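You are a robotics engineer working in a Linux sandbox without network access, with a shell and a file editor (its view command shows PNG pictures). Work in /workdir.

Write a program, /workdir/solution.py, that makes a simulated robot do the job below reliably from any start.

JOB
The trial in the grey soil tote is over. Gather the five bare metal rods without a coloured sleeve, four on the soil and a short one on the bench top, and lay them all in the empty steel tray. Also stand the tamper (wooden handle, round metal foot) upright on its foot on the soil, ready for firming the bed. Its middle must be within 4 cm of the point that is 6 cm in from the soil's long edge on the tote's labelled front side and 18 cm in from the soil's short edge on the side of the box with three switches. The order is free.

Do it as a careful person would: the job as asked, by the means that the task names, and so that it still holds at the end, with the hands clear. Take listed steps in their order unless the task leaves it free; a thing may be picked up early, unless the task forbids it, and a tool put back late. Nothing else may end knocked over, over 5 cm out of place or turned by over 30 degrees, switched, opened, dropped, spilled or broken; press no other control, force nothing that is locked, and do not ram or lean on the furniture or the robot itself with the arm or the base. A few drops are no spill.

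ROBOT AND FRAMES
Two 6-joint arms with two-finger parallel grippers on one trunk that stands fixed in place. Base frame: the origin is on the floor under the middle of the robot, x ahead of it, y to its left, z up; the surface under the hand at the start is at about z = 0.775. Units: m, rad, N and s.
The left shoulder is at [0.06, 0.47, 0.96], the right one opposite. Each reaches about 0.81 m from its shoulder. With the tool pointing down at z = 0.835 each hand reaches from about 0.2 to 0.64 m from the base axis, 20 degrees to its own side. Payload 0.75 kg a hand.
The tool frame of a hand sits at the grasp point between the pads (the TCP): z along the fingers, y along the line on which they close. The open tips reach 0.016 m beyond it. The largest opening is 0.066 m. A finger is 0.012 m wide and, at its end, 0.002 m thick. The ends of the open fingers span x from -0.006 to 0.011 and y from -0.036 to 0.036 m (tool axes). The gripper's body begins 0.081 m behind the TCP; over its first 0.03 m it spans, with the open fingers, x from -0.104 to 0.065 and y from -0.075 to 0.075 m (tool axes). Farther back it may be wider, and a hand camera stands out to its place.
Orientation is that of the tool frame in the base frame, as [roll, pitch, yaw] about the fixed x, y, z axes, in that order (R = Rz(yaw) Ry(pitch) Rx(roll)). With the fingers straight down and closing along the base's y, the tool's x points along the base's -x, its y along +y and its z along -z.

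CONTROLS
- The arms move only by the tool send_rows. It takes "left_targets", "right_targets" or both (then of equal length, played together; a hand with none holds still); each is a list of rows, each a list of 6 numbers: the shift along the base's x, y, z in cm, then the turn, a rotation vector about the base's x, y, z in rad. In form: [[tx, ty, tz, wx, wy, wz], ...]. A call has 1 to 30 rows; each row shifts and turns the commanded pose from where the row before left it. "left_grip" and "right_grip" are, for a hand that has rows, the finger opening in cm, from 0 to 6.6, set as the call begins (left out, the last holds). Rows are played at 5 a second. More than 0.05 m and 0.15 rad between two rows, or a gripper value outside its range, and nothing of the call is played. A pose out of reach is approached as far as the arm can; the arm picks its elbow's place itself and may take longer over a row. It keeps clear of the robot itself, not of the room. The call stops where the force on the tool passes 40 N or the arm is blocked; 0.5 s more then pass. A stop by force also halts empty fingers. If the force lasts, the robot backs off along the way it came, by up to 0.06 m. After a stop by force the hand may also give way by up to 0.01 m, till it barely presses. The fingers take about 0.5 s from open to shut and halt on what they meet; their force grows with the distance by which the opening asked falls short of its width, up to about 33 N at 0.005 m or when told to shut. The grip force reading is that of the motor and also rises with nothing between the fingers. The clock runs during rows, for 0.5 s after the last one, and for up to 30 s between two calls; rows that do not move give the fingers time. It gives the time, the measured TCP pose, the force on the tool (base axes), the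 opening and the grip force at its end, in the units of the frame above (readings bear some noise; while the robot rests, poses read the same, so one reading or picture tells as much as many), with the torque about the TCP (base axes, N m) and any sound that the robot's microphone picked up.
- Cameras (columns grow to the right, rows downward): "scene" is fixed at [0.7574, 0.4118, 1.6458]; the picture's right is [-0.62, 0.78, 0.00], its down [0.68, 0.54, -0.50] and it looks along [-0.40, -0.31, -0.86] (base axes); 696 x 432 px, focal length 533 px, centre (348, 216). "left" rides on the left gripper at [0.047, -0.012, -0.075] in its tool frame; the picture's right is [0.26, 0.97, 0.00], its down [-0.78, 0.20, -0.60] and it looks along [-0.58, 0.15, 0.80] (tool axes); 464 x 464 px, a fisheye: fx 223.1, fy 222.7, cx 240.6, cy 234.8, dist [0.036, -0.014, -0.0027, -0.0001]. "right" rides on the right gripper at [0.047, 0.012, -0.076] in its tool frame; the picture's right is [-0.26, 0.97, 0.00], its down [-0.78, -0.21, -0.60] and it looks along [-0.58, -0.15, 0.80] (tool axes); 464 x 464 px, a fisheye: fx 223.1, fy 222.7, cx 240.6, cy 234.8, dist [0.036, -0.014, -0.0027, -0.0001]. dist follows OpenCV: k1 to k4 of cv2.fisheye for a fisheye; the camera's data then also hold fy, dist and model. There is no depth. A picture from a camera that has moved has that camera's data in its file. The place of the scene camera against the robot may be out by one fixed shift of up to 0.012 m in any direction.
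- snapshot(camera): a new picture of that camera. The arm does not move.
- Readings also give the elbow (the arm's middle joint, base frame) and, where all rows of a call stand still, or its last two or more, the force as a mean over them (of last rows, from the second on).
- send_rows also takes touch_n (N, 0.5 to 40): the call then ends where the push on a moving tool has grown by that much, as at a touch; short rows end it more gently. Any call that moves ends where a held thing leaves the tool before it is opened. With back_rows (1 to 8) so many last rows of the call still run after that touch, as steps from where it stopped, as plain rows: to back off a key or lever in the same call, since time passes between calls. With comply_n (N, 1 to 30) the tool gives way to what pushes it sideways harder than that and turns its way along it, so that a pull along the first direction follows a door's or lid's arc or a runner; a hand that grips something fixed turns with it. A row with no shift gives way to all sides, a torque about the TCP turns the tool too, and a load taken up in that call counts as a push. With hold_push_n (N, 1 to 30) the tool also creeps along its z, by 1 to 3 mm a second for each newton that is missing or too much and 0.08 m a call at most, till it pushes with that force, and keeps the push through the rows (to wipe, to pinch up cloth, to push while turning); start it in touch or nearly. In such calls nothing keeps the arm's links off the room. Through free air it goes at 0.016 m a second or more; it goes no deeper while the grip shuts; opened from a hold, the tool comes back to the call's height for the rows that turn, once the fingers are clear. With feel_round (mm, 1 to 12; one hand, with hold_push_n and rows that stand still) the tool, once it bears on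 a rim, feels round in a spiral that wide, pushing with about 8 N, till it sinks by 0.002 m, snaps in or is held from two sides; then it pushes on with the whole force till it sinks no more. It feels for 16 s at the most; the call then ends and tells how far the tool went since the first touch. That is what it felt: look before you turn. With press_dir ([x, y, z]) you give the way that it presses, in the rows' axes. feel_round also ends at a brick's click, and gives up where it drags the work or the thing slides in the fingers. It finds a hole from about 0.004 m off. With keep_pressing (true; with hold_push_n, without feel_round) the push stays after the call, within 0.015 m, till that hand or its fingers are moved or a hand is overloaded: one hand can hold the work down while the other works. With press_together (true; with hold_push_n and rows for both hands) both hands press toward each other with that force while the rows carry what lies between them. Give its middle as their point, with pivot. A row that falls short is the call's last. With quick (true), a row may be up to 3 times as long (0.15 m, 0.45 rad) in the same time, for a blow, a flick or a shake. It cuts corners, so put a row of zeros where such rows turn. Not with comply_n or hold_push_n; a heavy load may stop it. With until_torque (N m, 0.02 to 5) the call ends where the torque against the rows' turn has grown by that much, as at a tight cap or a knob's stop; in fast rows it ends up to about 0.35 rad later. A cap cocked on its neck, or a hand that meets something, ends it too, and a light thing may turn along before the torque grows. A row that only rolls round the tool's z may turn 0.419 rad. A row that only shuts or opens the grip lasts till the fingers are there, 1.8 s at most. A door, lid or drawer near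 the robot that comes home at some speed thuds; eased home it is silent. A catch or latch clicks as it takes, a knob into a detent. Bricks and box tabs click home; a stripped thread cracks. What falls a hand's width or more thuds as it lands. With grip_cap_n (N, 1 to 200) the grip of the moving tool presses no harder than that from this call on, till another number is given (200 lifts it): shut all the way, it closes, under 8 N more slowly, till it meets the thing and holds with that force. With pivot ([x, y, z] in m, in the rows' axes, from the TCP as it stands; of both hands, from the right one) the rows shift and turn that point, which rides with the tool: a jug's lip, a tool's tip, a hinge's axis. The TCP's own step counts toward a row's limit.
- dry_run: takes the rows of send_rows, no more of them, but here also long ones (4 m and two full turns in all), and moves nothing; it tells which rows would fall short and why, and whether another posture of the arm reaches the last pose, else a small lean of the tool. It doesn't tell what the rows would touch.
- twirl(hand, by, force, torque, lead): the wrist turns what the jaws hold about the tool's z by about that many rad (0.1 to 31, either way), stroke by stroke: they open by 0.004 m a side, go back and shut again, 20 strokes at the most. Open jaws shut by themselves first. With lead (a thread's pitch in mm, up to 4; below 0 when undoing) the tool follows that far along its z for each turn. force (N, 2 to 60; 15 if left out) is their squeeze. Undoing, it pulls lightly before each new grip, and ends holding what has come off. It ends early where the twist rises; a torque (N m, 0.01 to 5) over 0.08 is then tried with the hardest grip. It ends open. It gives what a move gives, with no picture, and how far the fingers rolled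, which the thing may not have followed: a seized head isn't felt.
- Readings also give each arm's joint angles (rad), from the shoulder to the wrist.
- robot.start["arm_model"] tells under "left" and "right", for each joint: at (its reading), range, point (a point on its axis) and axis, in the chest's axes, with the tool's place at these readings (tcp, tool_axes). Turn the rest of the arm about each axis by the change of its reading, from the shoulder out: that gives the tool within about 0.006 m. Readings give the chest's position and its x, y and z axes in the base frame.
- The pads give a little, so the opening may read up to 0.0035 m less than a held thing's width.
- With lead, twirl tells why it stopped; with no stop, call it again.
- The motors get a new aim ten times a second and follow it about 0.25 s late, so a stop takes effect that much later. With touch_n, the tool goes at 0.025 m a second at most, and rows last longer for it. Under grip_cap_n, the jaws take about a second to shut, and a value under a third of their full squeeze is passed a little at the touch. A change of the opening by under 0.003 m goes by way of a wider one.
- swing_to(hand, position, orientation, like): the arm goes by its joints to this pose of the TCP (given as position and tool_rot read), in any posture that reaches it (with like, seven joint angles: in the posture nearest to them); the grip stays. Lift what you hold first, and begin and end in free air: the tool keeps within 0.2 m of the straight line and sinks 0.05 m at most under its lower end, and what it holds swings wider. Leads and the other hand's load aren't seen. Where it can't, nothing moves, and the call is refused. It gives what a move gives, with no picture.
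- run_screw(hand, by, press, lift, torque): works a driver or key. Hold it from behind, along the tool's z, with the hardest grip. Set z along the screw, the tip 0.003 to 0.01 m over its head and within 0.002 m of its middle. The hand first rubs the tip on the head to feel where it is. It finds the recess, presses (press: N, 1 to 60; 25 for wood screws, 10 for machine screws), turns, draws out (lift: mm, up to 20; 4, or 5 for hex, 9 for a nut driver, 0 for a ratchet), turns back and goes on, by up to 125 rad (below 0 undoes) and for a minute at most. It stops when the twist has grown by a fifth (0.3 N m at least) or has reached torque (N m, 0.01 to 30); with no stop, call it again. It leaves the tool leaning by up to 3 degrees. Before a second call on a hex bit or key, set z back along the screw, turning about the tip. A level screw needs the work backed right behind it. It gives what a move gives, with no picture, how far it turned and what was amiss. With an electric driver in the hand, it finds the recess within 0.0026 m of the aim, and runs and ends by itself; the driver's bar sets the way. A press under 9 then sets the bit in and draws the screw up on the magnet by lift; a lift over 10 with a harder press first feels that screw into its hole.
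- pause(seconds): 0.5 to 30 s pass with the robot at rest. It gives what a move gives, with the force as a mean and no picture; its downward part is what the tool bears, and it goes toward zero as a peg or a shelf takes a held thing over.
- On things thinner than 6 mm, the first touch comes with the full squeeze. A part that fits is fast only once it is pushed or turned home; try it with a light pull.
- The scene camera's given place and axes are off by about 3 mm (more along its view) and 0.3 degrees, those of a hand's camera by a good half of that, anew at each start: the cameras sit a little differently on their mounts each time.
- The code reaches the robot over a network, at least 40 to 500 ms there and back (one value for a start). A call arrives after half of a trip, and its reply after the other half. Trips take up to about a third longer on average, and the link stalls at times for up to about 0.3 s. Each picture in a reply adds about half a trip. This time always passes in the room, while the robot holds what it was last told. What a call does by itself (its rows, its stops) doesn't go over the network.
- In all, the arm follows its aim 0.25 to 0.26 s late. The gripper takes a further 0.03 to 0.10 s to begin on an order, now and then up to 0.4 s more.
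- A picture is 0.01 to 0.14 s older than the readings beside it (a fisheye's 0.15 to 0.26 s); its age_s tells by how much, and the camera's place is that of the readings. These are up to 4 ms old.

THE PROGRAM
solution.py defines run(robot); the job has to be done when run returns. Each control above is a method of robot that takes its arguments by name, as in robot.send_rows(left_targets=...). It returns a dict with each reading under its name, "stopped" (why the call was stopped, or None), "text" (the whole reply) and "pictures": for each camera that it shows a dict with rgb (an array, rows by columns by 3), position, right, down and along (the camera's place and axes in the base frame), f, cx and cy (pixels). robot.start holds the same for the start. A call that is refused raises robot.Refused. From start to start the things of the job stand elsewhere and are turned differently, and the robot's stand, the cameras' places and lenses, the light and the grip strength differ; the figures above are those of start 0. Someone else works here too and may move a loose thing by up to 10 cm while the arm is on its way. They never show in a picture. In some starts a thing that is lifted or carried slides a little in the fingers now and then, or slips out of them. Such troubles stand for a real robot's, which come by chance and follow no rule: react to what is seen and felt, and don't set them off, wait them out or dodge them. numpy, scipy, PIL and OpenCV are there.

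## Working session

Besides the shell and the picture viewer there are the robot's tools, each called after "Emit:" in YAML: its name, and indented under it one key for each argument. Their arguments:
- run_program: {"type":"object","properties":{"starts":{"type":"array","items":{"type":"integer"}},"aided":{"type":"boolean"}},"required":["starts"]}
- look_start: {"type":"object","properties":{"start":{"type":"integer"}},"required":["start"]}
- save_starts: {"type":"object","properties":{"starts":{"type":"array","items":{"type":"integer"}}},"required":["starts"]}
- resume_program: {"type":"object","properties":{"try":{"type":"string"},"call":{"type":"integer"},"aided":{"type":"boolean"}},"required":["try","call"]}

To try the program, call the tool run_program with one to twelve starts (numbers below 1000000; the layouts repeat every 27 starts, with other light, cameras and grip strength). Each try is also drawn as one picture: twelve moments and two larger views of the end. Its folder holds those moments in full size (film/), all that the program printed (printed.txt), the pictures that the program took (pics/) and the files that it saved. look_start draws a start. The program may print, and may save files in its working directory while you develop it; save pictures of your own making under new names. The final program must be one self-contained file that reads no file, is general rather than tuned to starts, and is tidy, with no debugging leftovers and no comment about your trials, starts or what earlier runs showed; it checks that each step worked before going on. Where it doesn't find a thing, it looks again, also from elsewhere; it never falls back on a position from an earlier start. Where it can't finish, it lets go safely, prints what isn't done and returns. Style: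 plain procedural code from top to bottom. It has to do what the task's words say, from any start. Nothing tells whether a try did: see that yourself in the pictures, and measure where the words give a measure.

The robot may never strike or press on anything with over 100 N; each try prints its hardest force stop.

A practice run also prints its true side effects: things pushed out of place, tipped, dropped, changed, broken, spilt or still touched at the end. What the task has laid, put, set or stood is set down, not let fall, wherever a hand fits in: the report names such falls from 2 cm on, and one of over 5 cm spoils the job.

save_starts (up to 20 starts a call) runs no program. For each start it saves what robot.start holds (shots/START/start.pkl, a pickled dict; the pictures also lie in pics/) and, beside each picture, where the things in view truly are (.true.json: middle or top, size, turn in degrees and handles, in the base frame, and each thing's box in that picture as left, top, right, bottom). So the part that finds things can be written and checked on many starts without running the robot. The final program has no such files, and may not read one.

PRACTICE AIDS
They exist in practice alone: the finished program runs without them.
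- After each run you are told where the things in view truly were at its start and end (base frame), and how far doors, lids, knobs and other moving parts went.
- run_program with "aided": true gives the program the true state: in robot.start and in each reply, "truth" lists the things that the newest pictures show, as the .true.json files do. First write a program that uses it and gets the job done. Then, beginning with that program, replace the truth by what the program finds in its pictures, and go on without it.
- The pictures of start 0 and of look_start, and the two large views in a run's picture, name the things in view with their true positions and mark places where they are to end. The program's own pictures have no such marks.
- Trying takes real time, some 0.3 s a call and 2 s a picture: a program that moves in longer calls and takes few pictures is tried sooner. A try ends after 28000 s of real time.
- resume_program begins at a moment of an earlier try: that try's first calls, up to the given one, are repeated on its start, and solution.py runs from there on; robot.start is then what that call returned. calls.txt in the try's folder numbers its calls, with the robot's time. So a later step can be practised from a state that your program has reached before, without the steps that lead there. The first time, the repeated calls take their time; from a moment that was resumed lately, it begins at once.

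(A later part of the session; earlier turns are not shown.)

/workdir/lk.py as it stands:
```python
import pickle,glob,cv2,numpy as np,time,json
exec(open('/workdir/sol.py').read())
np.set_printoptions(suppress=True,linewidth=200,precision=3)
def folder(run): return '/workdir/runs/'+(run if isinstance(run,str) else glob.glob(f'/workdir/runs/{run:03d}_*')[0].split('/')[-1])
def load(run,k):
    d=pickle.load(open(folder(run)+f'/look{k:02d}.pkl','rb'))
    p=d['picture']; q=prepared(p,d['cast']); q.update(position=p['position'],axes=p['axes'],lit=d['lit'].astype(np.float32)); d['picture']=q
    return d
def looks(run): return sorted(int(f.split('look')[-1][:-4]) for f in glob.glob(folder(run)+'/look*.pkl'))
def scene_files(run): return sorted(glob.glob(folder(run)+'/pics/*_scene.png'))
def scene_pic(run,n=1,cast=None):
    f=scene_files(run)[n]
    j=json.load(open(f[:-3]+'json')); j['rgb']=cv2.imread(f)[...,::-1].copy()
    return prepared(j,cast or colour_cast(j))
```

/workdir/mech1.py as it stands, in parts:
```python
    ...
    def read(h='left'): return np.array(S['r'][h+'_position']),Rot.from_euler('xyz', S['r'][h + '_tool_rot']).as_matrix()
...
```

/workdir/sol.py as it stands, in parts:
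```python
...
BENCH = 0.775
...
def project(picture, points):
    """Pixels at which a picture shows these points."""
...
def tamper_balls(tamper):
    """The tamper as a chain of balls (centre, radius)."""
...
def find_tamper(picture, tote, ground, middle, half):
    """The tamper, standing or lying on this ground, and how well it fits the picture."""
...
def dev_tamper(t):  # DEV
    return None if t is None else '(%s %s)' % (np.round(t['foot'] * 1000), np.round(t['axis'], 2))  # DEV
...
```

```bash
cd /workdir && grep -v "in tray\|TRUE .* rod" runs/024_start36/log.txt | cut -c1-150 | sed -n 8,60p
```

```text
  309.2 l n13 [ 275  578 1081] [0 0 0] L0.401 F [12  5  4] g65.9   
   tote [0.742 0.14  0.   ] 0.53
   tray [ 0.369  0.219 -1.3  ] 0.9
   tray [ 0.369  0.219 -1.3  ] 0.92
   tamper ([607. 260. 848.] [0. 0. 1.]) 0.848 0.68
STEP left tamper [ 0.612  0.259  0.946 -0.365  0.     0.5  ] 0.12
  319.1 l n14 [ 580  271 1041] [-20   0  28] L0.530 F [-14   7  -4] g65.9   
      look1 off [-2.1 -2.4  6.7] slack [-4.  -0.5  0.8] (112, 125) 
   tamper ([607. 260. 848.] [0. 0. 1.]) 0.848 0.82
  323.2 l n6 [611 260 980] [-21   0  29] L0.531 F [-16   8  -1] g65.9   
  325.0 l n5 [614 258 949] [-20   0  29] L0.522 F [2 0 6] g65.9   
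  326.1 l n2 [611 257 942] [-21   0  29] L0.519 F [ 2 -1  6] g65.9   
   down [-1.2 -1.5 -4.2 -1.4  2.1 -1.7]
  327.6 l n2 [610 257 941] [-21   0  29] L0.519 F [-7  2  4] g28.2   
  329.1 l n4 [609 258 959] [-21   0  27] L0.530 F [-5  2 -8] g28.2   
          TRUE soil tamper [604. 267. 933. -74.   2.]
  330.4 l n3 [612 257 968] [-22   0  27] L0.534 F [  3   0 -11] g28.2   
          TRUE soil tamper [607. 266. 941. -74.   2.]
   stand [ 0.611  0.254  0.941 -0.373  0.     0.499] 0.0 [0.048 0.    0.08 ] [-0.48  0.   -0.88]
  331.9 l n4 [ 614  257 1025] [-22   0  27] L0.557 F [ 2 -1 -9] g28.2   
          TRUE soil tamper [609. 264. 999. -75.   2.]
  333.1 l n2 [ 612  256 1016] [-21   0  29] L0.547 F [ 26 -10   2] g28.2   
          TRUE soil tamper [607. 263. 989. -73.   3.]
      look2 off [-2.8 -1.3  5.1] slack [-4.1 -0.6  0.8] (86, 101) 
  336.5 l n4 [610 254 985] [-21   0  30] L0.531 F [14 -5  2] g28.2   
          TRUE soil tamper [606. 261. 959. -73.   4.]
  337.7 l n2 [610 253 985] [-22   0  30] L0.531 F [0 0 4] g28.2   
  338.9 l n2 [610 255 971] [-21   0  29] L0.531 F [-7  2  0] g28.2   
          TRUE soil tamper [606. 262. 945. -74.   3.]
  342.6 l n15 [613 253 940] [-21   0  30] L0.521 F [ 4 -1  9] g28.1 HP  
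          TRUE soil tamper [609. 261. 915. -73.   1.]
   down [ 1.6 -1.5 -1.6  4.6 -3.7 18. ]
  343.5 l n1 [613 252 940] [-21   0  30] L0.521 F [ 2 -3  7] g28.1   
  344.8 l n3 [611 255 938] [-21   0  29] L0.521 F [-14   5  -1] g66.1   
  346.5 l n5 [612 254 982] [-22   0  26] L0.545 F [ 1 -1 -9] g66.1   
      look3 off [-3.3 -1.2  5.3] slack [-4.1 -0.8  0.9] (90, 103) 
   tamper ([609. 256. 848.] [0. 0. 1.]) 0.848 0.82
SURVEY
  349.9 l n3 [ 614  254 1042] [-22   0  29] L0.562 F [ 2 -1 -8] g66.1   
  353.6 l n15 [ 293  559 1102] [-3 -1  6] L0.413 F [11  2  6] g66.1   
  354.9 l n3 [ 286  561 1081] [-1  0  2] L0.398 F [-2  1  6] g66.1   
  356.1 l n2 [ 273  579 1079] [0 1 0] L0.396 F [ 0 -2  2] g66.1   
   tray [ 0.369  0.219 -1.298] 0.92
   tamper ([604. 252. 848.] [0. 0. 1.]) 0.848 0.7
```

```bash
cd /workdir && grep -v "in tray\|TRUE .* rod" runs/022_start32/log.txt | cut -c1-150 | sed -n 131,175p; python3 - <<'E'
exec(open('/workdir/lk.py').read())
ims=[];w=[]
for run,k in (('022_start32',4),('022_start32',5),('022_start32',6),('022_start32',7)):
    d=load(run,k); p=d['picture']
    t=find_tamper(p,d['world']['tote'],BENCH,(0.29,-0.03),(0.12,0.12)); print(dev_tamper(t),t['quality'],d['cast'])
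    im=p['rgb'][...,::-1].copy()
    for c,r in tamper_balls(t): cv2.circle(im,tuple(int(v) for v in project(p,c)),1,(0,0,255),-1)
    ims.append(im); w.append(cv2.cvtColor((np.clip(p['wood'],0,1)*255).astype(np.uint8),cv2.COLOR_GRAY2BGR))
cv2.imwrite('v/a.png',np.vstack([np.hstack(ims),np.hstack(w)]))
E
```

```text
   tamper ([304. -43. 775.] [0. 0. 1.]) 0.775 0.82
STEP left tamper [ 0.305 -0.047  0.873 -1.127  0.     0.5  ] 0.14
  469.6 l n19 [295 -17 968] [-65   0  29] L0.477 F [-6 14  0] g65.6   
      look10 off [-10.1 -10.1   4.7] slack [ 0.6 -1.4  0.9] (132, 132) 
   tamper ([304. -39. 775.] [0. 0. 1.]) 0.775 0.84
  473.3 l n5 [307 -42 911] [-65   0  28] L0.488 F [-8 15  1] g65.6   
  475.1 l n6 [307 -47 873] [-65   0  29] L0.483 F [0 0 5] g65.6   
   down [ 1.  -3.5  0.4 -3.6  3.3  9.1]
  476.4 l n2 [307 -47 873] [-65   0  29] L0.483 F [1 0 7] g26.4   
  477.9 l n4 [304 -40 880] [-65   0  26] L0.487 F [  1   0 -12] g26.4   
          TRUE soil tamper [306. -22. 850.  21.   2.]
  479.1 l n3 [308 -49 912] [-65   0  29] L0.494 F [  0  -2 -11] g26.4   
          TRUE soil tamper [311. -32. 882.  21.   1.]
   stand [ 0.609  0.196  0.946 -0.463  0.     0.509] 0.15 [ 0.055 -0.     0.082] [-0.49  0.   -0.87]
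  480.4 l n3 [309 -51 939] [-65   0  29] L0.504 F [  0  -1 -12] g26.4   
          TRUE soil tamper [312. -35. 909.  21.   1.]
  483.6 l n13 [ 494   98 1066] [-41   0  30] L0.551 F [-16  13 -11] g26.4   
          TRUE soil tamper [ 495.  112. 1036.   45.    2.]
  484.9 l n3 [ 495  102 1052] [-41   0  29] L0.547 F [ 1 -2  5] g26.4   
          TRUE soil tamper [ 495.  117. 1022.   45.    1.]
  487.2 l n8 [ 607  197 1011] [-27   0  29] L0.570 F [-25  10 -10] g26.4   
          TRUE soil tamper [606. 209. 982.  59.   1.]
      look11 off [-7.2 -7.   3.8] slack [ 0.5 -1.1  0.8] (103, 105) 
  490.3 l n3 [611 197 979] [-27   0  29] L0.558 F [ 4 -1  4] g26.4   
          TRUE soil tamper [608. 207. 951.  59.   1.]
  494.1 l n16 [613 196 942] [-27   0  30] L0.544 F [15 -7 12] g26.2 HP  
          TRUE soil tamper [609. 206. 914.  59.   0.]
   down [ 3.4  0.  -4.1 -2.1 -2.4 20.9]
  495.0 l n1 [613 196 942] [-27   0  30] L0.544 F [1 0 4] g26.2   
  496.2 l n3 [610 197 940] [-27   0  29] L0.544 F [-14   6  -2] g65.4   
  497.9 l n5 [611 197 999] [-27   0  28] L0.569 F [-12   6  -8] g65.4   
      look12 off [-7.4 -7.   3.8] slack [ 0.4 -1.1  0.8] (118, 125) 
   tamper ([603. 200. 848.] [0. 0. 1.]) 0.848 0.82
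SURVEY
  501.2 l n3 [ 615  195 1040] [-27   0  36] L0.563 F [ 26 -12   6] g65.4   
  504.8 l n15 [ 311  536 1095] [-3 -1  5] L0.420 F [12  3  5] g65.4   
  506.1 l n3 [ 306  536 1073] [-3 -1  3] L0.403 F [8 3 7] g65.4   
  507.3 l n3 [ 271  579 1078] [0 0 0] L0.403 F [ 7  3 -1] g65.4   
   tray [ 0.322  0.18  -1.485] 0.93
   tamper ([603. 195. 848.] [0. 0. 1.]) 0.848 0.71
([315.  92. 812.] [-0.15 -0.98 -0.16]) 0.31767308712005615 (np.float32(0.012625774), np.float32(0.08755511), np.float32(0.110944614))
([300. -28. 775.] [0. 0. 1.]) 0.4185718894004822 (np.float32(0.012625774), np.float32(0.08755511), np.float32(0.110944614))
([ 273. -132.  812.] [ 0.26  0.95 -0.16]) 0.4209228456020355 (np.float32(0.012625774), np.float32(0.08755511), np.float32(0.110944614))
([ 275. -135.  812.] [ 0.19  0.97 -0.16]) 0.8790188431739807 (np.float32(0.018335301), np.float32(0.106065996), np.float32(0.0741045))
```

View /workdir/v/a.png

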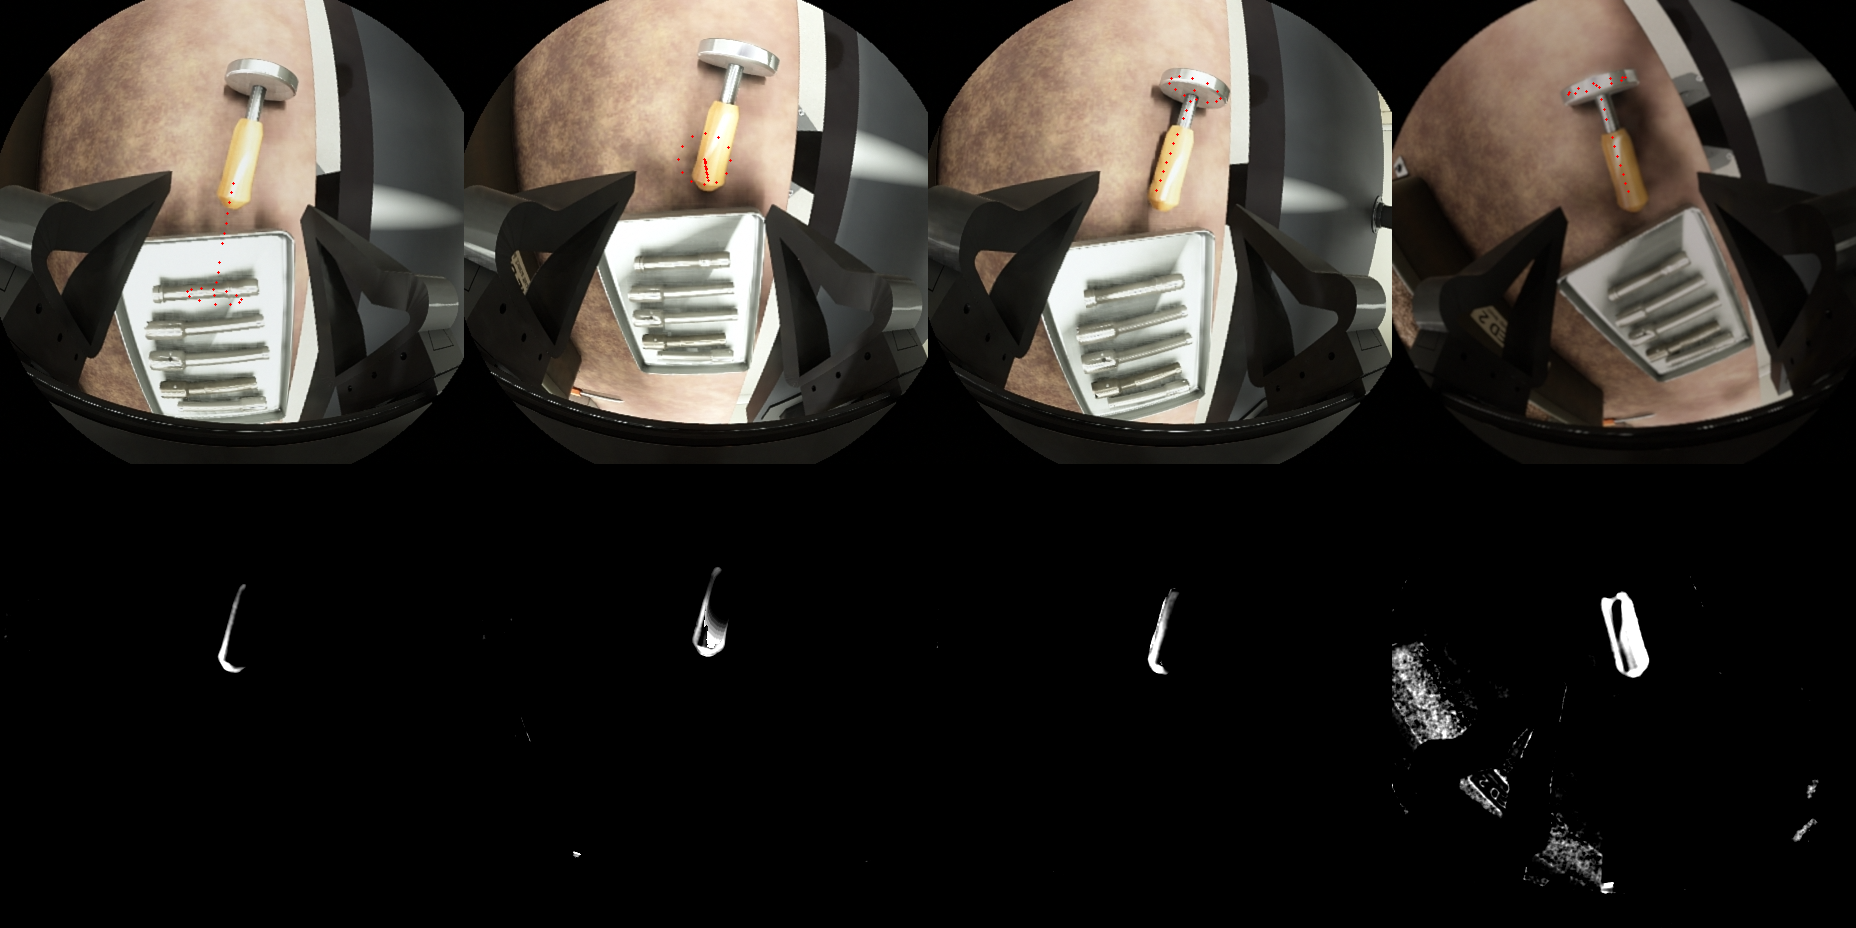

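```bash
cd /workdir && ls && wc -l src/*.py && cat src/a_head.py src/b_geom.py
```

```text
build.sh
ed.py
exp
geo.py
kin.py
lk.py
mech1.py
montage.py
o1
o2
pics
reg0.py
runs
shots
sol.py
solution.py
src
start0
summ.sh
t1.py
t2.py
t3.py
t4.py
t5.py
t_again.py
t_again2.py
t_again3.py
t_col.py
t_err.py
t_fp.py
t_laid.py
t_ly.py
t_plan.py
t_prof.py
t_prof2.py
t_prof3.py
t_scene.py
t_scene2.py
t_shape.py
t_shape2.py
t_shine.py
t_tamper.py
t_tote2.py
t_tq.py
t_traydata.py
t_trayview.py
t_ts.py
t_tv.py
tau.py
tr.py
truecam.py
v
   59 src/a_head.py
  159 src/b_geom.py
   88 src/c_find.py
  217 src/d_rods.py
   73 src/e_register.py
  189 src/f_arm.py
  301 src/g_plan.py
  474 src/h_job.py
   53 src/x_dev.py
 1613 total
"""Gather the bare rods into the steel tray and stand the tamper on the soil."""
import cv2
import numpy as np
from scipy.optimize import least_squares, linear_sum_assignment
from scipy.spatial.transform import Rotation

# Sizes of the things (m).  A rounded rectangle is (half length, half width, corner radius).
BENCH = 0.775
SOIL = BENCH + 0.073
SOIL_GRAIN = SOIL - 0.004            # the height at which the soil's texture shows
RIM = BENCH + 0.122
TOTE_RIM = (0.200, 0.300, 0.045)     # the tote's x runs from its labelled front to its back
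TOTE_BASE = (0.193, 0.294, 0.045)
TOTE_MOUTH = (0.192, 0.270, 0.030)
TOTE_BED = (0.191, 0.263, 0.030)
TOTE_LUGS = 0.243                    # lugs stand in from the tote's short sides as far as this
SOIL_EDGES = (0.195, 0.295)
TAMPER_GOAL = np.array([0.06 - SOIL_EDGES[0], SOIL_EDGES[1] - 0.18])     # in the tote's frame
TRAY_FLOOR = BENCH + 0.003
TRAY_TOP = BENCH + 0.025
TRAY_RIM = (0.150, 0.100, 0.020)
TRAY_BASE = (0.146, 0.096, 0.018)
ROD_COUNT, ROD_LENGTH = 5, 0.125
ROD_AXIS = 0.010                     # a lying rod's axis above what it lies on
SHAFT = 0.0085
FOOT_RADIUS, FOOT_HEIGHT = 0.035, 0.012
HANDLE_RADIUS, HANDLE_FROM, TAMPER_HEIGHT = 0.015, 0.048, 0.135
LYING_SLANT, LYING_GRIP = 1.73, 0.021     # a lying tamper: its axis from upright, its gripped point over the ground
UP = np.array([0.0, 0.0, 1.0])
NOWHERE = np.array([9.0, 9.0, 0.0])   # the place of a tray that has not been found

# The robot.  A pose is (x, y, z, yaw, roll, pitch) of the TCP: with all angles zero the fingers point down and close
# along y; pitch tips them toward the heading yaw and roll leans them about that heading.
SHOULDER = {'left': np.array([0.06, 0.47, 0.96]), 'right': np.array([0.06, -0.47, 0.96])}
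UPPER_ARM, FOREARM, HAND_LENGTH = 0.306, 0.300, 0.200
EASY_REACH, FULL_REACH = 0.565, 0.596       # shoulder to wrist
PARKED = {'left': np.array([0.27, 0.58, 1.08, 0, 0, 0]), 'right': np.array([0.27, -0.55, 1.08, 0, 0, 0])}
OVERVIEW = np.array([0.45, 0.15, 1.15, 0, 0, 0.2])
LOOKOUTS = (('left', (-0.12, 0.1)), ('left', (-0.35, -0.12)), ('left', (-0.35, 0.3)), ('right', (-0.35, -0.35)),
            ('right', (-0.35, -0.65)), ('right', (-0.15, -0.15)), ('left', (-0.35, 0.6)))     # in the tote's frame
PLINTH_FRONT, PLINTH_TOP = 0.173, 0.835     # the robot keeps its hands out of this corner, where its own body is
WIDE_OPEN, HANDLE_OPENING, ROD_OPENING = 0.066, 0.05, 0.029
PAD = np.array([0.005, 0.0, 0.007])         # where a rod's axis lies between the pads, in tool axes
HANDLE_PAD = np.array([0.003, 0.0, -0.004])  # and where the tamper's handle does
FOOT_PAD = np.array([0.003, 0.0, 0.028])    # and the middle of its foot, when it is taken by that
HANDLE_GRIP = 0.100                         # the height at which the handle is gripped
HEADROOM = 0.04
PICTURE_AGE = 0.5                           # s by which a hand camera's picture may lag
STILL = [0.0] * 6
FORBIDDEN = 20                              # the cost of a pose that must not be used
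DETOUR = 5                                  # the cost of setting a thing down on the bench on its way
MOST_STEPS, MOST_MISSES = 24, 4             # carries in all; failed tries of a hand at one spot

# The hand's outlines (x, z) in tool axes: a finger, then the body's parts, each with its half width in y.
FINGER = ((-0.004, 0.016), (0.011, 0.016), (0.028, -0.045), (0.02, -0.081), (-0.02, -0.081), (-0.026, -0.045))
HAND_PARTS = ((((0.055, -0.069), (0.065, -0.083), (0.049, -0.095), (0.039, -0.081)), 0.024),
              (((-0.022, -0.081), (0.022, -0.081), (0.022, -0.111), (-0.022, -0.111)), 0.075),
              (((-0.06, -0.103), (-0.1, -0.086), (-0.11, -0.11), (-0.07, -0.13), (-0.02, -0.125)), 0.024),
              (((-0.028, -0.111), (0.028, -0.111), (0.035, -0.23), (-0.035, -0.23)), 0.04))


# ---------------------------------------------------------------- geometry

def heading(yaw):
    return np.stack([np.cos(yaw), np.sin(yaw)], -1)


def across(yaw):
    return np.stack([-np.sin(yaw), np.cos(yaw)], -1)


def unit(vectors):
    return vectors / np.linalg.norm(vectors, axis=-1, keepdims=True)


def wrap(angle, period=2 * np.pi):
    return (angle + period / 2) % period - period / 2


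def to_local(points, place):
    """Coordinates of points in the frame of a place (x, y, yaw)."""
    x, y = points[..., 0] - place[0], points[..., 1] - place[1]
    return np.stack([x * np.cos(place[2]) + y * np.sin(place[2]), y * np.cos(place[2]) - x * np.sin(place[2])], -1)


def to_world(local, place):
    return place[:2] + local[..., :1] * heading(place[2]) + local[..., 1:2] * across(place[2])


def outside(points, place, shape):
    """Signed distance from points to a rounded rectangle, negative inside it."""
    local = np.abs(to_local(points, place))
    x, y = local[..., 0] - shape[0] + shape[2], local[..., 1] - shape[1] + shape[2]
    return np.sqrt(np.maximum(x, 0) ** 2 + np.maximum(y, 0) ** 2) + np.minimum(np.maximum(x, y), 0) - shape[2]


def outline(shape, per_side):
    """Points and outward normals round a rounded rectangle."""
    core = np.array(shape[:2]) - shape[2]
    corners = core * np.array([[1, -1], [1, 1], [-1, 1], [-1, -1], [1, -1]])
    points, angles = [], []
    for side in range(4):
        count = per_side[side % 2]
        share = (np.arange(count)[:, None] + 0.5) / max(count, 1)
        points += list(corners[side] + share * (corners[side + 1] - corners[side])) + [corners[side + 1]] * 4
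        angles += [side * np.pi / 2] * count + list((side + np.arange(0.125, 1, 0.25)) * np.pi / 2)
    normals = heading(np.array(angles))
    return np.array(points) + shape[2] * normals, normals


def best_place(score, start, spans, steps, rounds):
    """Grid search for the highest score, narrowed round by round.  Gives the place and its score."""
    best, spans, steps = np.array(start, float), np.array(spans, float), np.array(steps, float)
    for _ in range(rounds):
        axes = [mid + step * np.arange(-round(span / step), round(span / step) + 1)
                for mid, span, step in zip(best, spans, steps)]
        places = np.stack(np.meshgrid(*axes, indexing='ij'), -1).reshape(-1, len(best))
        scores = np.concatenate([score(places[k:k + 4000]) for k in range(0, len(places), 4000)])
        best = places[np.argmax(scores)]
        spans, steps = np.minimum(spans, 1.5 * steps), steps / 2
    return best, scores.max()


# ---------------------------------------------------------------- pictures

def project(picture, points):
    """Pixels at which a picture shows these points."""
    local = (points - picture['position']) @ picture['axes'].T
    radius = np.hypot(local[..., 0], local[..., 1]) + 1e-9
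    if picture.get('model') == 'fisheye':
        angle = np.arctan2(radius, local[..., 2])
        scale = angle * np.polyval(np.r_[picture['dist'][::-1], 1], angle ** 2) / radius
    else:
        scale = 1 / np.maximum(local[..., 2], 1e-3)
    focal = np.array([picture['f'], picture.get('fy', picture['f'])])
    return (np.array([picture['cx'], picture['cy']]) + focal * local[..., :2] * scale[..., None]).astype(np.float32)


def sample(image, pixels):
    flat = pixels.reshape(-1, 2).astype(np.float32)
    padded = np.pad(flat, ((0, -len(flat) % 1000), (0, 0))).reshape(-1, 1000, 2)
    values = cv2.remap(image, padded, None, cv2.INTER_LINEAR)
    return values.reshape((-1,) + image.shape[2:])[:len(flat)].reshape(pixels.shape[:-1] + image.shape[2:])


def disc(size, step):
    count = int(size / step) | 1
    return cv2.getStructuringElement(cv2.MORPH_ELLIPSE, (count, count))


def colour_cast(picture):
    """The redness that grey things and brown things (bench, soil) have in this camera."""
    rgb = cv2.GaussianBlur(picture['rgb'].astype(np.float32), (0, 0), 0.8)
    lit = rgb[(rgb[..., 1] > 45) & (rgb[..., 1] < 220)]
    red = np.clip((lit[:, 0] - lit[:, 1]) / (lit[:, 0] + lit[:, 1] + 10), -0.12, 0.2)
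    grey, brown = np.percentile(red, [5, 95])
    for _ in range(10):
        split = (grey + brown) / 2
        grey, brown = np.median(red[red < split]), np.median(red[red >= split])
    yellow = (lit[:, 1] - lit[:, 2]) / (lit[:, 1] + lit[:, 2] + 10)
    return grey, brown, np.median(yellow[red >= split])


def prepared(picture, cast):
    """A picture with its axes and its maps: redness, brown, wood, lit (neither black nor off the picture) and log."""
    rgb = cv2.GaussianBlur(picture['rgb'].astype(np.float32), (0, 0), 0.7)
    red = (rgb[..., 0] - rgb[..., 1]) / (rgb[..., 0] + rgb[..., 1] + 10)
    yellow = (rgb[..., 1] - rgb[..., 2]) / (rgb[..., 1] + rgb[..., 2] + 10)
    redness = ((red - cast[0]) / (cast[1] - cast[0])).astype(np.float32)
    brown = np.clip(redness, 0, 1)
    wood = (np.clip((yellow - cast[2] - 0.07) / 0.07, 0, 1) * np.clip(2 * brown - 0.6, 0, 1)).astype(np.float32)
    enclosed = cv2.morphologyEx(cv2.morphologyEx(wood, cv2.MORPH_OPEN, np.ones((2, 2))), cv2.MORPH_CLOSE, disc(41, 1))
    wood = np.where(rgb[..., 0] > 240, np.maximum(wood, enclosed), wood)     # glare between wooden edges is wood
    return dict(picture, position=np.array(picture['position'], float),
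                axes=np.array([picture['right'], picture['down'], picture['along']], float),
                redness=redness, brown=brown, wood=wood,
                lit=(rgb.max(-1) > 8).astype(np.float32), log=np.log(picture['rgb'].astype(np.float32) + 12))


def behind_fingers(picture, points):
    """Which of these points a hand camera's own fingers hide."""
    eye, gap = picture['eye_in_hand'], picture['gap']
    sight = (points - picture['position']) @ picture['hand_axes']
    reach = (0.011 - eye[0]) / np.minimum(sight[..., 0], -1e-6)
    beside, depth = np.abs(eye[1] + reach * sight[..., 1]) - gap / 2, eye[2] + reach * sight[..., 2]
    outer = np.maximum(0.022 - 0.62 * beside, -0.018)
    return (depth < np.minimum(outer, 0.036 + 3 * beside)) & (beside > -0.018) | (depth < -0.07)


def top_view(picture, middle, half, z, step):
    """The picture as seen straight from above on the level plane at z."""
    xs, ys = [mid + np.arange(-span, span + step / 2, step) for mid, span in zip(middle, half)]
    points = np.stack(np.meshgrid(xs, ys, [z], indexing='ij'), -1)[:, :, 0]
    pixels = project(picture, points)
    view = {name: sample(picture[name], pixels) for name in ('redness', 'brown', 'wood', 'lit', 'log')}
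    view['lit'] = view['lit'] > 0.99
    if 'hand_axes' in picture:
        view['lit'] &= ~behind_fingers(picture, points) & (unit(picture['position'] - points)[..., 2] > 0.35)
        view['lit'] &= np.linalg.norm(pixels - [picture['cx'], picture['cy']], axis=-1) < 1.05 * picture['f']
    return dict(view, points=points, origin=points[0, 0, :2], step=step, z=z, eye=picture['position'])


def at(view, image, points):
    return sample(image, ((points[..., :2] - view['origin']) / view['step'])[..., ::-1])


def slide(points, eye, z_from, z_to):
    """Where the lines of sight through points at one height pass another height."""
    return eye[:2] + (points[..., :2] - eye[:2]) * (eye[2] - z_to) / (eye[2] - z_from)


def clear_of_tote(view, tote):
    """For each point of a top view: by how much its line of sight misses the tote's walls."""
    def distance(z, shape):
        return outside(slide(view['points'], view['eye'], view['z'], z), tote, shape)
    if view['z'] > SOIL - 0.02:
        return -np.maximum(distance(RIM, TOTE_MOUTH), distance(SOIL, TOTE_BED))
    return np.minimum.reduce([distance(z, TOTE_RIM) for z in np.linspace(max(view['z'], BENCH), RIM, 4)])
```

```bash
cd /workdir && cat src/c_find.py src/d_rods.py
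```

```text
# ---------------------------------------------------------------- finding things

def silhouette(view, places, rings, per_side, hole=False):
    """Outline in a top view of a body spanned by rings (shape, z), for many places at once."""
    forward, sideways = heading(places[:, 2])[:, None], across(places[:, 2])[:, None]
    edge = None
    for shape, z in rings:
        local, normals = outline(shape, per_side)
        normals = normals[:, :1] * forward + normals[:, 1:] * sideways
        points = slide(places[:, None, :2] + local[:, :1] * forward + local[:, 1:] * sideways,
                       view['eye'], z, view['z'])
        if edge is not None:
            farther = ((points - edge) * normals).sum(-1, keepdims=True) > 0
            points = np.where(farther != hole, points, edge)
        edge = points
    return edge, normals


def rise(view, image, seen, points, normals, width):
    """Mean rise of an image across an outline, counted where both sides of it are seen."""
    signed = np.dstack([image, seen]).astype(np.float32)
    beyond, within = at(view, signed, points + width * normals), at(view, signed, points - width * normals)
    return ((beyond[..., 0] - within[..., 0]) * np.minimum(beyond[..., 1], within[..., 1]) ** 2).mean(-1)


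def blurred(view, image, size):
    return cv2.GaussianBlur(image.astype(np.float32), (0, 0), size / view['step'])


def find_tote(picture):
    """Place (x, y, yaw) of the tote, a grey band between the brown bench and the brown soil."""
    view = top_view(picture, (0.7, 0.1), (0.5, 0.75), RIM, 0.002)
    place, spans, steps = (0.75, 0.1, 0.0), (0.2, 0.36, 0.6), (0.012, 0.018, 0.05)
    for width, rounds in ((0.008, 2), (0.003, 3)):
        brown = blurred(view, view['brown'], width / 2)

        def score(places):
            outer = silhouette(view, places, [(TOTE_RIM, RIM), (TOTE_BASE, BENCH)], (18, 10))
            inner = silhouette(view, places, [(TOTE_MOUTH, RIM), (TOTE_BED, SOIL)], (18, 10), hole=True)
            return rise(view, brown, view['lit'], *outer, width) - rise(view, brown, view['lit'], *inner, width)

        place, quality = best_place(score, place, spans, steps, rounds)
        spans, steps = (0.012, 0.012, 0.04), (0.003, 0.003, 0.01)
    return place, quality


def find_bench_edge(picture, tote):
    """A place on the bench's front edge, with its x pointing across the bench."""
    front = to_world(np.array([-TOTE_RIM[0] - 0.35, 0.0]), tote)
    view = top_view(picture, front, (0.3, 0.7), BENCH, 0.003)
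    brown, along = blurred(view, view['brown'], 0.003), np.linspace(-0.6, 0.6, 80)[:, None]

    def score(lines):
        normals = heading(lines[:, 1])[:, None]
        return rise(view, brown, view['lit'], front + lines[:, :1, None] * normals + along * across(lines[:, 1])[:, None],
                    normals, 0.008)

    (offset, yaw), _ = best_place(score, (0, tote[2]), (0.2, 0.1), (0.004, 0.01), 2)
    return np.r_[front + offset * heading(yaw), yaw]


def find_tray(picture, tote, near=None):
    """Place (x, y, yaw of the long side) of the tray: grey on brown, with a sharp rim."""
    front = to_world(np.array([-TOTE_RIM[0] - 0.2, 0.0]), tote)
    view = top_view(picture, front if near is None else near[:2], (0.38, 0.7) if near is None else (0.22, 0.22),
                    TRAY_TOP, 0.002 if near is None else 0.001)
    seen = view['lit'] & (clear_of_tote(view, tote) > 0.002)
    light = view['log'].mean(-1)
    line = np.clip(4 * np.abs(blurred(view, light, 0.001) - blurred(view, light, 0.003)), 0, 0.5) * seen
    if near is None:
        place, spans, steps = (*front, 0.0), (0.16, 0.48, np.pi / 2), (0.01, 0.01, 0.08)
    else:
        place, spans, steps = near, (0.024, 0.024, 0.16), (0.004, 0.004, 0.04)
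    for width, rounds in ((0.008, 2), (0.003, 4)):
        brown, rim = blurred(view, view['brown'], width / 2), blurred(view, line, width / 2)
        filled = blurred(view, view['brown'] * seen, 0.01)

        def score(places):
            edge, normals = silhouette(view, places, [(TRAY_RIM, TRAY_TOP), (TRAY_BASE, BENCH)], (10, 16))
            top = silhouette(view, places, [(TRAY_RIM, TRAY_TOP)], (10, 16))[0] - 0.002 * normals
            return (rise(view, brown, seen, edge, normals, width) + at(view, rim, top).mean(-1)
                    - 0.5 * at(view, filled, top[:, ::3] - 0.035 * normals[:, ::3]).mean(-1))

        place, quality = best_place(score, place, spans, steps, rounds)
        spans, steps = (0.012, 0.012, 0.08), (0.003, 0.003, 0.02)
    return place, quality


def bar_filter(view, yaw, offset, width):
    """Kernel that averages over a bar 0.07 m long, set sideways by offset."""
    ticks = np.arange(-round(0.04 / view['step']), round(0.04 / view['step']) + 1) * view['step']
    local = to_local(np.stack(np.meshgrid(ticks, ticks, indexing='ij'), -1), np.array([0, 0, yaw]))
    kernel = np.clip((width / 2 - np.abs(local[..., 1] - offset)) / view['step'] + 0.5, 0, 1)
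    kernel *= np.abs(local[..., 0]) < 0.035
    return (kernel / kernel.sum()).astype(np.float32)


def measure_rod(view, metal, seen, place):
    """Trace the rod that passes through a place: middle, direction (head to tip), length.  None if it is no rod."""
    along, sideways = np.arange(-0.16, 0.1601, 0.002), np.arange(-0.024, 0.0241, 0.0005)
    local = np.stack(np.meshgrid(along, sideways, indexing='ij'), -1)
    centre, axis = len(along) // 2, len(sideways) // 2
    for _ in range(3):
        points = to_world(local, place)
        strip, known = at(view, metal, points), at(view, seen.astype(np.float32), points) > 0.9
        on_rod = np.convolve(strip[:, axis - 8:axis + 9].mean(1), np.ones(3) / 3, 'same') > 0.45
        first, last = centre - np.argmin(on_rod[centre::-1]) + 1, centre + np.argmin(on_rod[centre:]) - 1
        if last - first < 20:
            return None
        rows = np.arange(first, last + 1)
        edges = []
        for half, sure in ((strip[rows, axis::-1], known[rows, axis::-1]), (strip[rows, axis:], known[rows, axis:])):
            index = np.argmax(half < 0.5, axis=1)
            found = (index > 6) & sure[np.arange(len(rows)), np.minimum(index + 2, axis)]
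            edges.append(np.where(found, (index - 0.5) * 0.0005, np.nan))
        sight = np.r_[view['eye'][:2] - place[:2], view['eye'][2] - view['z']]
        stretch = np.hypot(1, sight[:2] @ across(place[2]) / sight[2])
        widths, middles = (edges[0] + edges[1]) / stretch, (edges[1] - edges[0]) / 2
        if np.isfinite(middles).sum() < 12:
            middles = np.where(np.isfinite(edges[0]), SHAFT * stretch - edges[0], edges[1] - SHAFT * stretch)
        good = np.isfinite(middles)
        if good.sum() < 12:
            return None
        line = least_squares(lambda k: k[0] + k[1] * along[rows][good] - middles[good], [0, 0],
                             loss='cauchy', f_scale=0.0007).x
        middle = (along[first] + along[last]) / 2
        ends_seen = [known[max(first - 3, 0), axis], known[min(last + 3, len(along) - 1), axis]]
        place = np.r_[to_world(np.array([middle, line[0] + line[1] * middle]), place), place[2] + np.arctan(line[1])]
    width = np.nanmedian(widths) if np.isfinite(widths).any() else 2 * SHAFT
    bulk = [np.nan_to_num(widths[part], nan=width + 0.003).mean() for part in (slice(5, 17), slice(-17, -5))]
    if bulk[1] > bulk[0]:
        place[2] += np.pi
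        ends_seen.reverse()
    return dict(place=place, length=along[last] - along[first], width=width, ends_seen=ends_seen)


def shine(view, rod):
    """How much the light changes across a bar: 1 on round metal, little on a pale streak of the ground."""
    along, sideways = np.linspace(-0.35, 0.35, 30) * rod['length'], np.linspace(-0.012, 0.012, 25)
    points = to_world(np.stack(np.meshgrid(along, sideways, indexing='ij'), -1), rod['place'])
    return min(np.ptp(np.median(at(view, view['log'], points).mean(-1), axis=0)) / 0.9, 1)


def rod_distance(points, rod):
    """Level distance from points to a rod's axis."""
    local = np.abs(to_local(points, rod['place']))
    return np.hypot(np.maximum(local[..., 0] - rod['length'] / 2, 0), local[..., 1])


def clear_of_tamper(view, tamper):
    """Which points of a top view the tamper doesn't hide."""
    clear = np.ones_like(view['lit'])
    for centre, radius in tamper_balls(tamper) if tamper else []:
        clear &= np.linalg.norm(slide(view['points'], view['eye'], view['z'], centre[2]) - centre[:2], axis=-1) > radius
    return clear


def find_rods(picture, world, ground, middle, half, step):
    """The bare rods that lie on the soil or on the bench: grey bars on brown."""
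    view = top_view(picture, middle, half, ground + ROD_AXIS, step)
    seen = view['lit'] & (clear_of_tote(view, world['tote']) > 0.001) & clear_of_tamper(view, world['tamper'])
    if ground == SOIL:
        seen &= np.abs(to_local(view['points'], world['tote'])[..., 1]) < TOTE_LUGS
    else:
        seen &= to_local(slide(view['points'], view['eye'], view['z'], BENCH), world['edge'])[..., 0] > 0.004
        for z in (BENCH, TRAY_TOP):
            seen &= outside(slide(view['points'], view['eye'], view['z'], z), world['tray'], TRAY_RIM) > 0.003
    grey = ((view['brown'] < 0.5) & seen).astype(np.uint8)
    seen &= cv2.dilate(cv2.morphologyEx(grey, cv2.MORPH_OPEN, disc(0.065, step)), disc(0.008, step)) == 0
    if not seen.any():
        return []
    redness = view['redness'] / max(np.median(view['redness'][seen]), 0.7)
    metal = (np.clip(1.55 - 2 * redness, 0, 1) * seen).astype(np.float32)
    yaws = np.arange(0, np.pi, np.pi / 30)
    ridges = np.array([cv2.filter2D(metal, -1, bar_filter(view, yaw, 0, 0.012) - bar_filter(view, yaw, 0.016, 0.005) / 2
                                    - bar_filter(view, yaw, -0.016, 0.005) / 2, borderType=cv2.BORDER_CONSTANT)
                       for yaw in yaws])
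    strength, rods = ridges.max(0), []
    for _ in range(14):
        peak = np.unravel_index(np.argmax(strength), strength.shape)
        if strength[peak] < 0.42:
            break
        place = np.r_[view['points'][peak][:2], yaws[np.argmax(ridges[:, peak[0], peak[1]])]]
        rod = measure_rod(view, metal, seen, place)
        if rod is not None:
            shortest = 0.085 if all(rod['ends_seen']) else 0.05
            fresh = all(rod_distance(rod['place'], other) > 0.01 for other in rods)
            rod.update(ground=ground, strength=strength[peak] * shine(view, rod))
            if shortest < rod['length'] < 0.17 and 0.007 < rod['width'] < 0.028 and fresh:
                rods.append(rod)
            strength[rod_distance(view['points'], rod) < 0.014] = 0
        strength[rod_distance(view['points'], dict(place=place, length=0.05)) < 0.012] = 0
    return rods


def find_laid_rods(picture, world):
    """The rods in the tray: bars warmer in colour than its floor and, where a hand's camera sees it glare, darker."""
    tray = world['tray']
    view = top_view(picture, tray[:2], (0.16, 0.16), TRAY_FLOOR + ROD_AXIS, 0.001)
    seen = view['lit'] & clear_of_tamper(view, world['tamper']) & (clear_of_tote(view, world['tote']) > 0.003)
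    seen &= outside(view['points'], tray, TRAY_RIM) < -0.008
    shade = 3.5 * (view['log'][..., 2] - view['log'][..., 0]) + ('hand_axes' in picture) * view['log'].mean(-1)
    layers = np.dstack([blurred(view, shade, 0.001), seen]).astype(np.float32)
    local = (view['points'][..., :2] - tray[:2]).astype(np.float32)
    places, spots, edges = [], [], []
    for yaw in np.arange(0, np.pi, np.pi / 60):
        points = to_world(local, np.r_[tray[:2], yaw].astype(np.float32))
        turned, known = np.moveaxis(at(view, layers, points), -1, 0)
        slope = np.gradient(turned, axis=1) * (known > 0.99)
        slope /= np.abs(slope) + 0.02
        sides = [np.roll(cv2.dilate(way * slope, np.ones((1, 5))), -10 * way, axis=1) for way in (-1, 1)]
        strength = cv2.blur(np.minimum(*[cv2.blur(side, (1, 115)) for side in sides]), (3, 15))
        for row, column in np.argwhere((strength == cv2.dilate(strength, np.ones((41, 9)))) & (strength > 0.3)):
            rows, columns = np.arange(row - 57, row + 58) % len(local), (column + np.array([[-10], [10]])) % len(local)
            if outside(points[rows, column], tray, TRAY_BASE).max() < -0.003:
                places.append(np.r_[points[row, column], yaw].astype(float))
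                spots.append(points[rows, columns])
                edges.append([side[rows, column] for side in sides])
    rods, spots, edges = [], np.array(spots), np.array(edges)
    while len(edges) and len(rods) < ROD_COUNT:
        strength = edges.mean(-1).min(-1)
        if strength.max() < 0.38:
            break
        rods.append(dict(place=places[np.argmax(strength)], length=ROD_LENGTH, ends_seen=[True, True],
                         ground=TRAY_FLOOR, strength=strength.max()))
        edges *= rod_distance(spots, rods[-1]) > 0.0135
    return rods


def tamper_balls(tamper):
    """The tamper as a chain of balls (centre, radius)."""
    foot, axis = tamper['foot'], tamper['axis']
    side = np.cross(axis, [1, 0, 0] if axis[2] > 0.7 else UP)
    side /= np.linalg.norm(side)
    ring = [np.cos(a) * side + np.sin(a) * np.cross(axis, side) for a in np.arange(0, 2 * np.pi, np.pi / 6)]
    balls = [(foot + 0.006 * axis + 0.027 * spoke, 0.011) for spoke in ring] + [(foot + 0.006 * axis, 0.02)]
    balls += [(foot + height * axis, 0.009) for height in np.arange(0.02, HANDLE_FROM, 0.01)]
    return balls + [(foot + height * axis, HANDLE_RADIUS + 0.001) for height in np.arange(HANDLE_FROM + 0.01, 0.126, 0.01)]


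def tamper_places(places, ground, lying):
    """Feet and axes of tampers that stand or lie with the point at which they are gripped over these places."""
    slant = LYING_SLANT if lying else 0.0
    axes = np.c_[np.sin(slant) * heading(places[:, 2]), np.full(len(places), np.cos(slant))]
    grips = np.c_[places[:, :2], np.full(len(places), ground + (LYING_GRIP if lying else HANDLE_GRIP))]
    return grips - HANDLE_GRIP * axes, axes


def tamper_fit(picture, feet, axes):
    """How well a picture shows tampers with these feet and axes: the wooden handle, and the grey disc and shaft."""
    feet, axes = feet[:, None], axes[:, None]

    def look(name, points):
        return sample(picture[name], project(picture, points))

    handle = feet + np.linspace(HANDLE_FROM + 0.006, TAMPER_HEIGHT - 0.012, 7)[:, None] * axes
    side = unit(np.cross(axes, handle - picture['position']))
    ends = feet + np.array([HANDLE_FROM - 0.014, TAMPER_HEIGHT + 0.012])[:, None] * axes
    wooden = (sum(look('wood', handle + 0.008 * way * side) - look('wood', handle + 0.021 * way * side)
                  for way in (-1, 1)).mean(-1) / 2 - 0.15 * look('wood', ends).sum(-1))
    level, angles = unit(np.cross(axes, UP + [1e-6, 0, 0])), np.arange(0.1, 2 * np.pi, np.pi / 8)[:, None]
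    spokes = np.cos(angles) * level + np.sin(angles) * np.cross(axes, level)
    rim = feet + FOOT_HEIGHT / 2 * axes + FOOT_RADIUS * spokes
    normals = unit(np.cross(np.cross(axes, spokes), rim - picture['position']))
    normals *= np.sign((normals * spokes).sum(-1, keepdims=True))
    rim += FOOT_HEIGHT / 2 * np.sign((normals * axes).sum(-1, keepdims=True)) * axes
    grey = (1 - look('brown', rim - 0.004 * normals)) * look('lit', rim - 0.004 * normals)
    if 'hand_axes' in picture:
        grey *= ~behind_fingers(picture, rim)
    step = np.abs(look('log', rim + 0.004 * normals) - look('log', rim - 0.004 * normals)).mean(-1)
    edge = np.maximum(look('brown', rim + 0.004 * normals), np.minimum(step / 0.6, 0.7))
    shaft = feet + np.linspace(FOOT_HEIGHT + 0.014, HANDLE_FROM - 0.006, 3)[:, None] * axes
    lights = np.stack([look('log', shaft + offset * side[:, :1]).mean((1, 2)) for offset in np.linspace(-0.011, 0.011, 9)])
    return 0.55 * wooden, 0.38 * (grey * edge).mean(-1) + 0.07 * np.minimum(np.ptp(lights, axis=0), 1)


def find_tamper(picture, tote, ground, middle, half):
    """The tamper, standing or lying on this ground, and how well it fits the picture."""
    def in_sight(points):
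        past_rim = slide(points, picture['position'], points[:, 2:], np.maximum(points[:, 2:], RIM))
        return (outside(past_rim, tote, TOTE_RIM) > -0.005) | (ground == SOIL)

    found = []
    for lying in (False, True):
        def score(places):
            feet, axes = tamper_places(places, ground, lying)
            inside = np.maximum(outside(feet, tote, TOTE_BED), outside(places, tote, TOTE_BED))
            beside = np.minimum(outside(feet, tote, TOTE_BASE), outside(places, tote, TOTE_BASE))
            likely = (inside < 0.01 if ground == SOIL else beside > -0.005)
            grips = feet + HANDLE_GRIP * axes
            likely &= (sample(picture['wood'], project(picture, grips)) > 0.2) & in_sight(grips + 0.015 * UP)
            if 'hand_axes' in picture:
                likely &= np.linalg.norm(grips - picture['position'], axis=1) < 0.5
            scores = np.zeros(len(places))
            if likely.any():
                wood, metal = tamper_fit(picture, feet[likely], axes[likely])
                scores[likely] = wood + metal * in_sight(feet[likely] + 0.015 * UP)
            return scores

        place, quality = best_place(score, (*middle, 0), (*half, np.pi * lying), (0.006, 0.006, 0.2), 4)
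        feet, axes = tamper_places(place[None], ground, lying)
        found.append(dict(foot=feet[0], axis=axes[0], ground=ground, lying=lying, quality=quality))
    return max(found, key=lambda tamper: tamper['quality'] - 0.03 * tamper['lying'])
```

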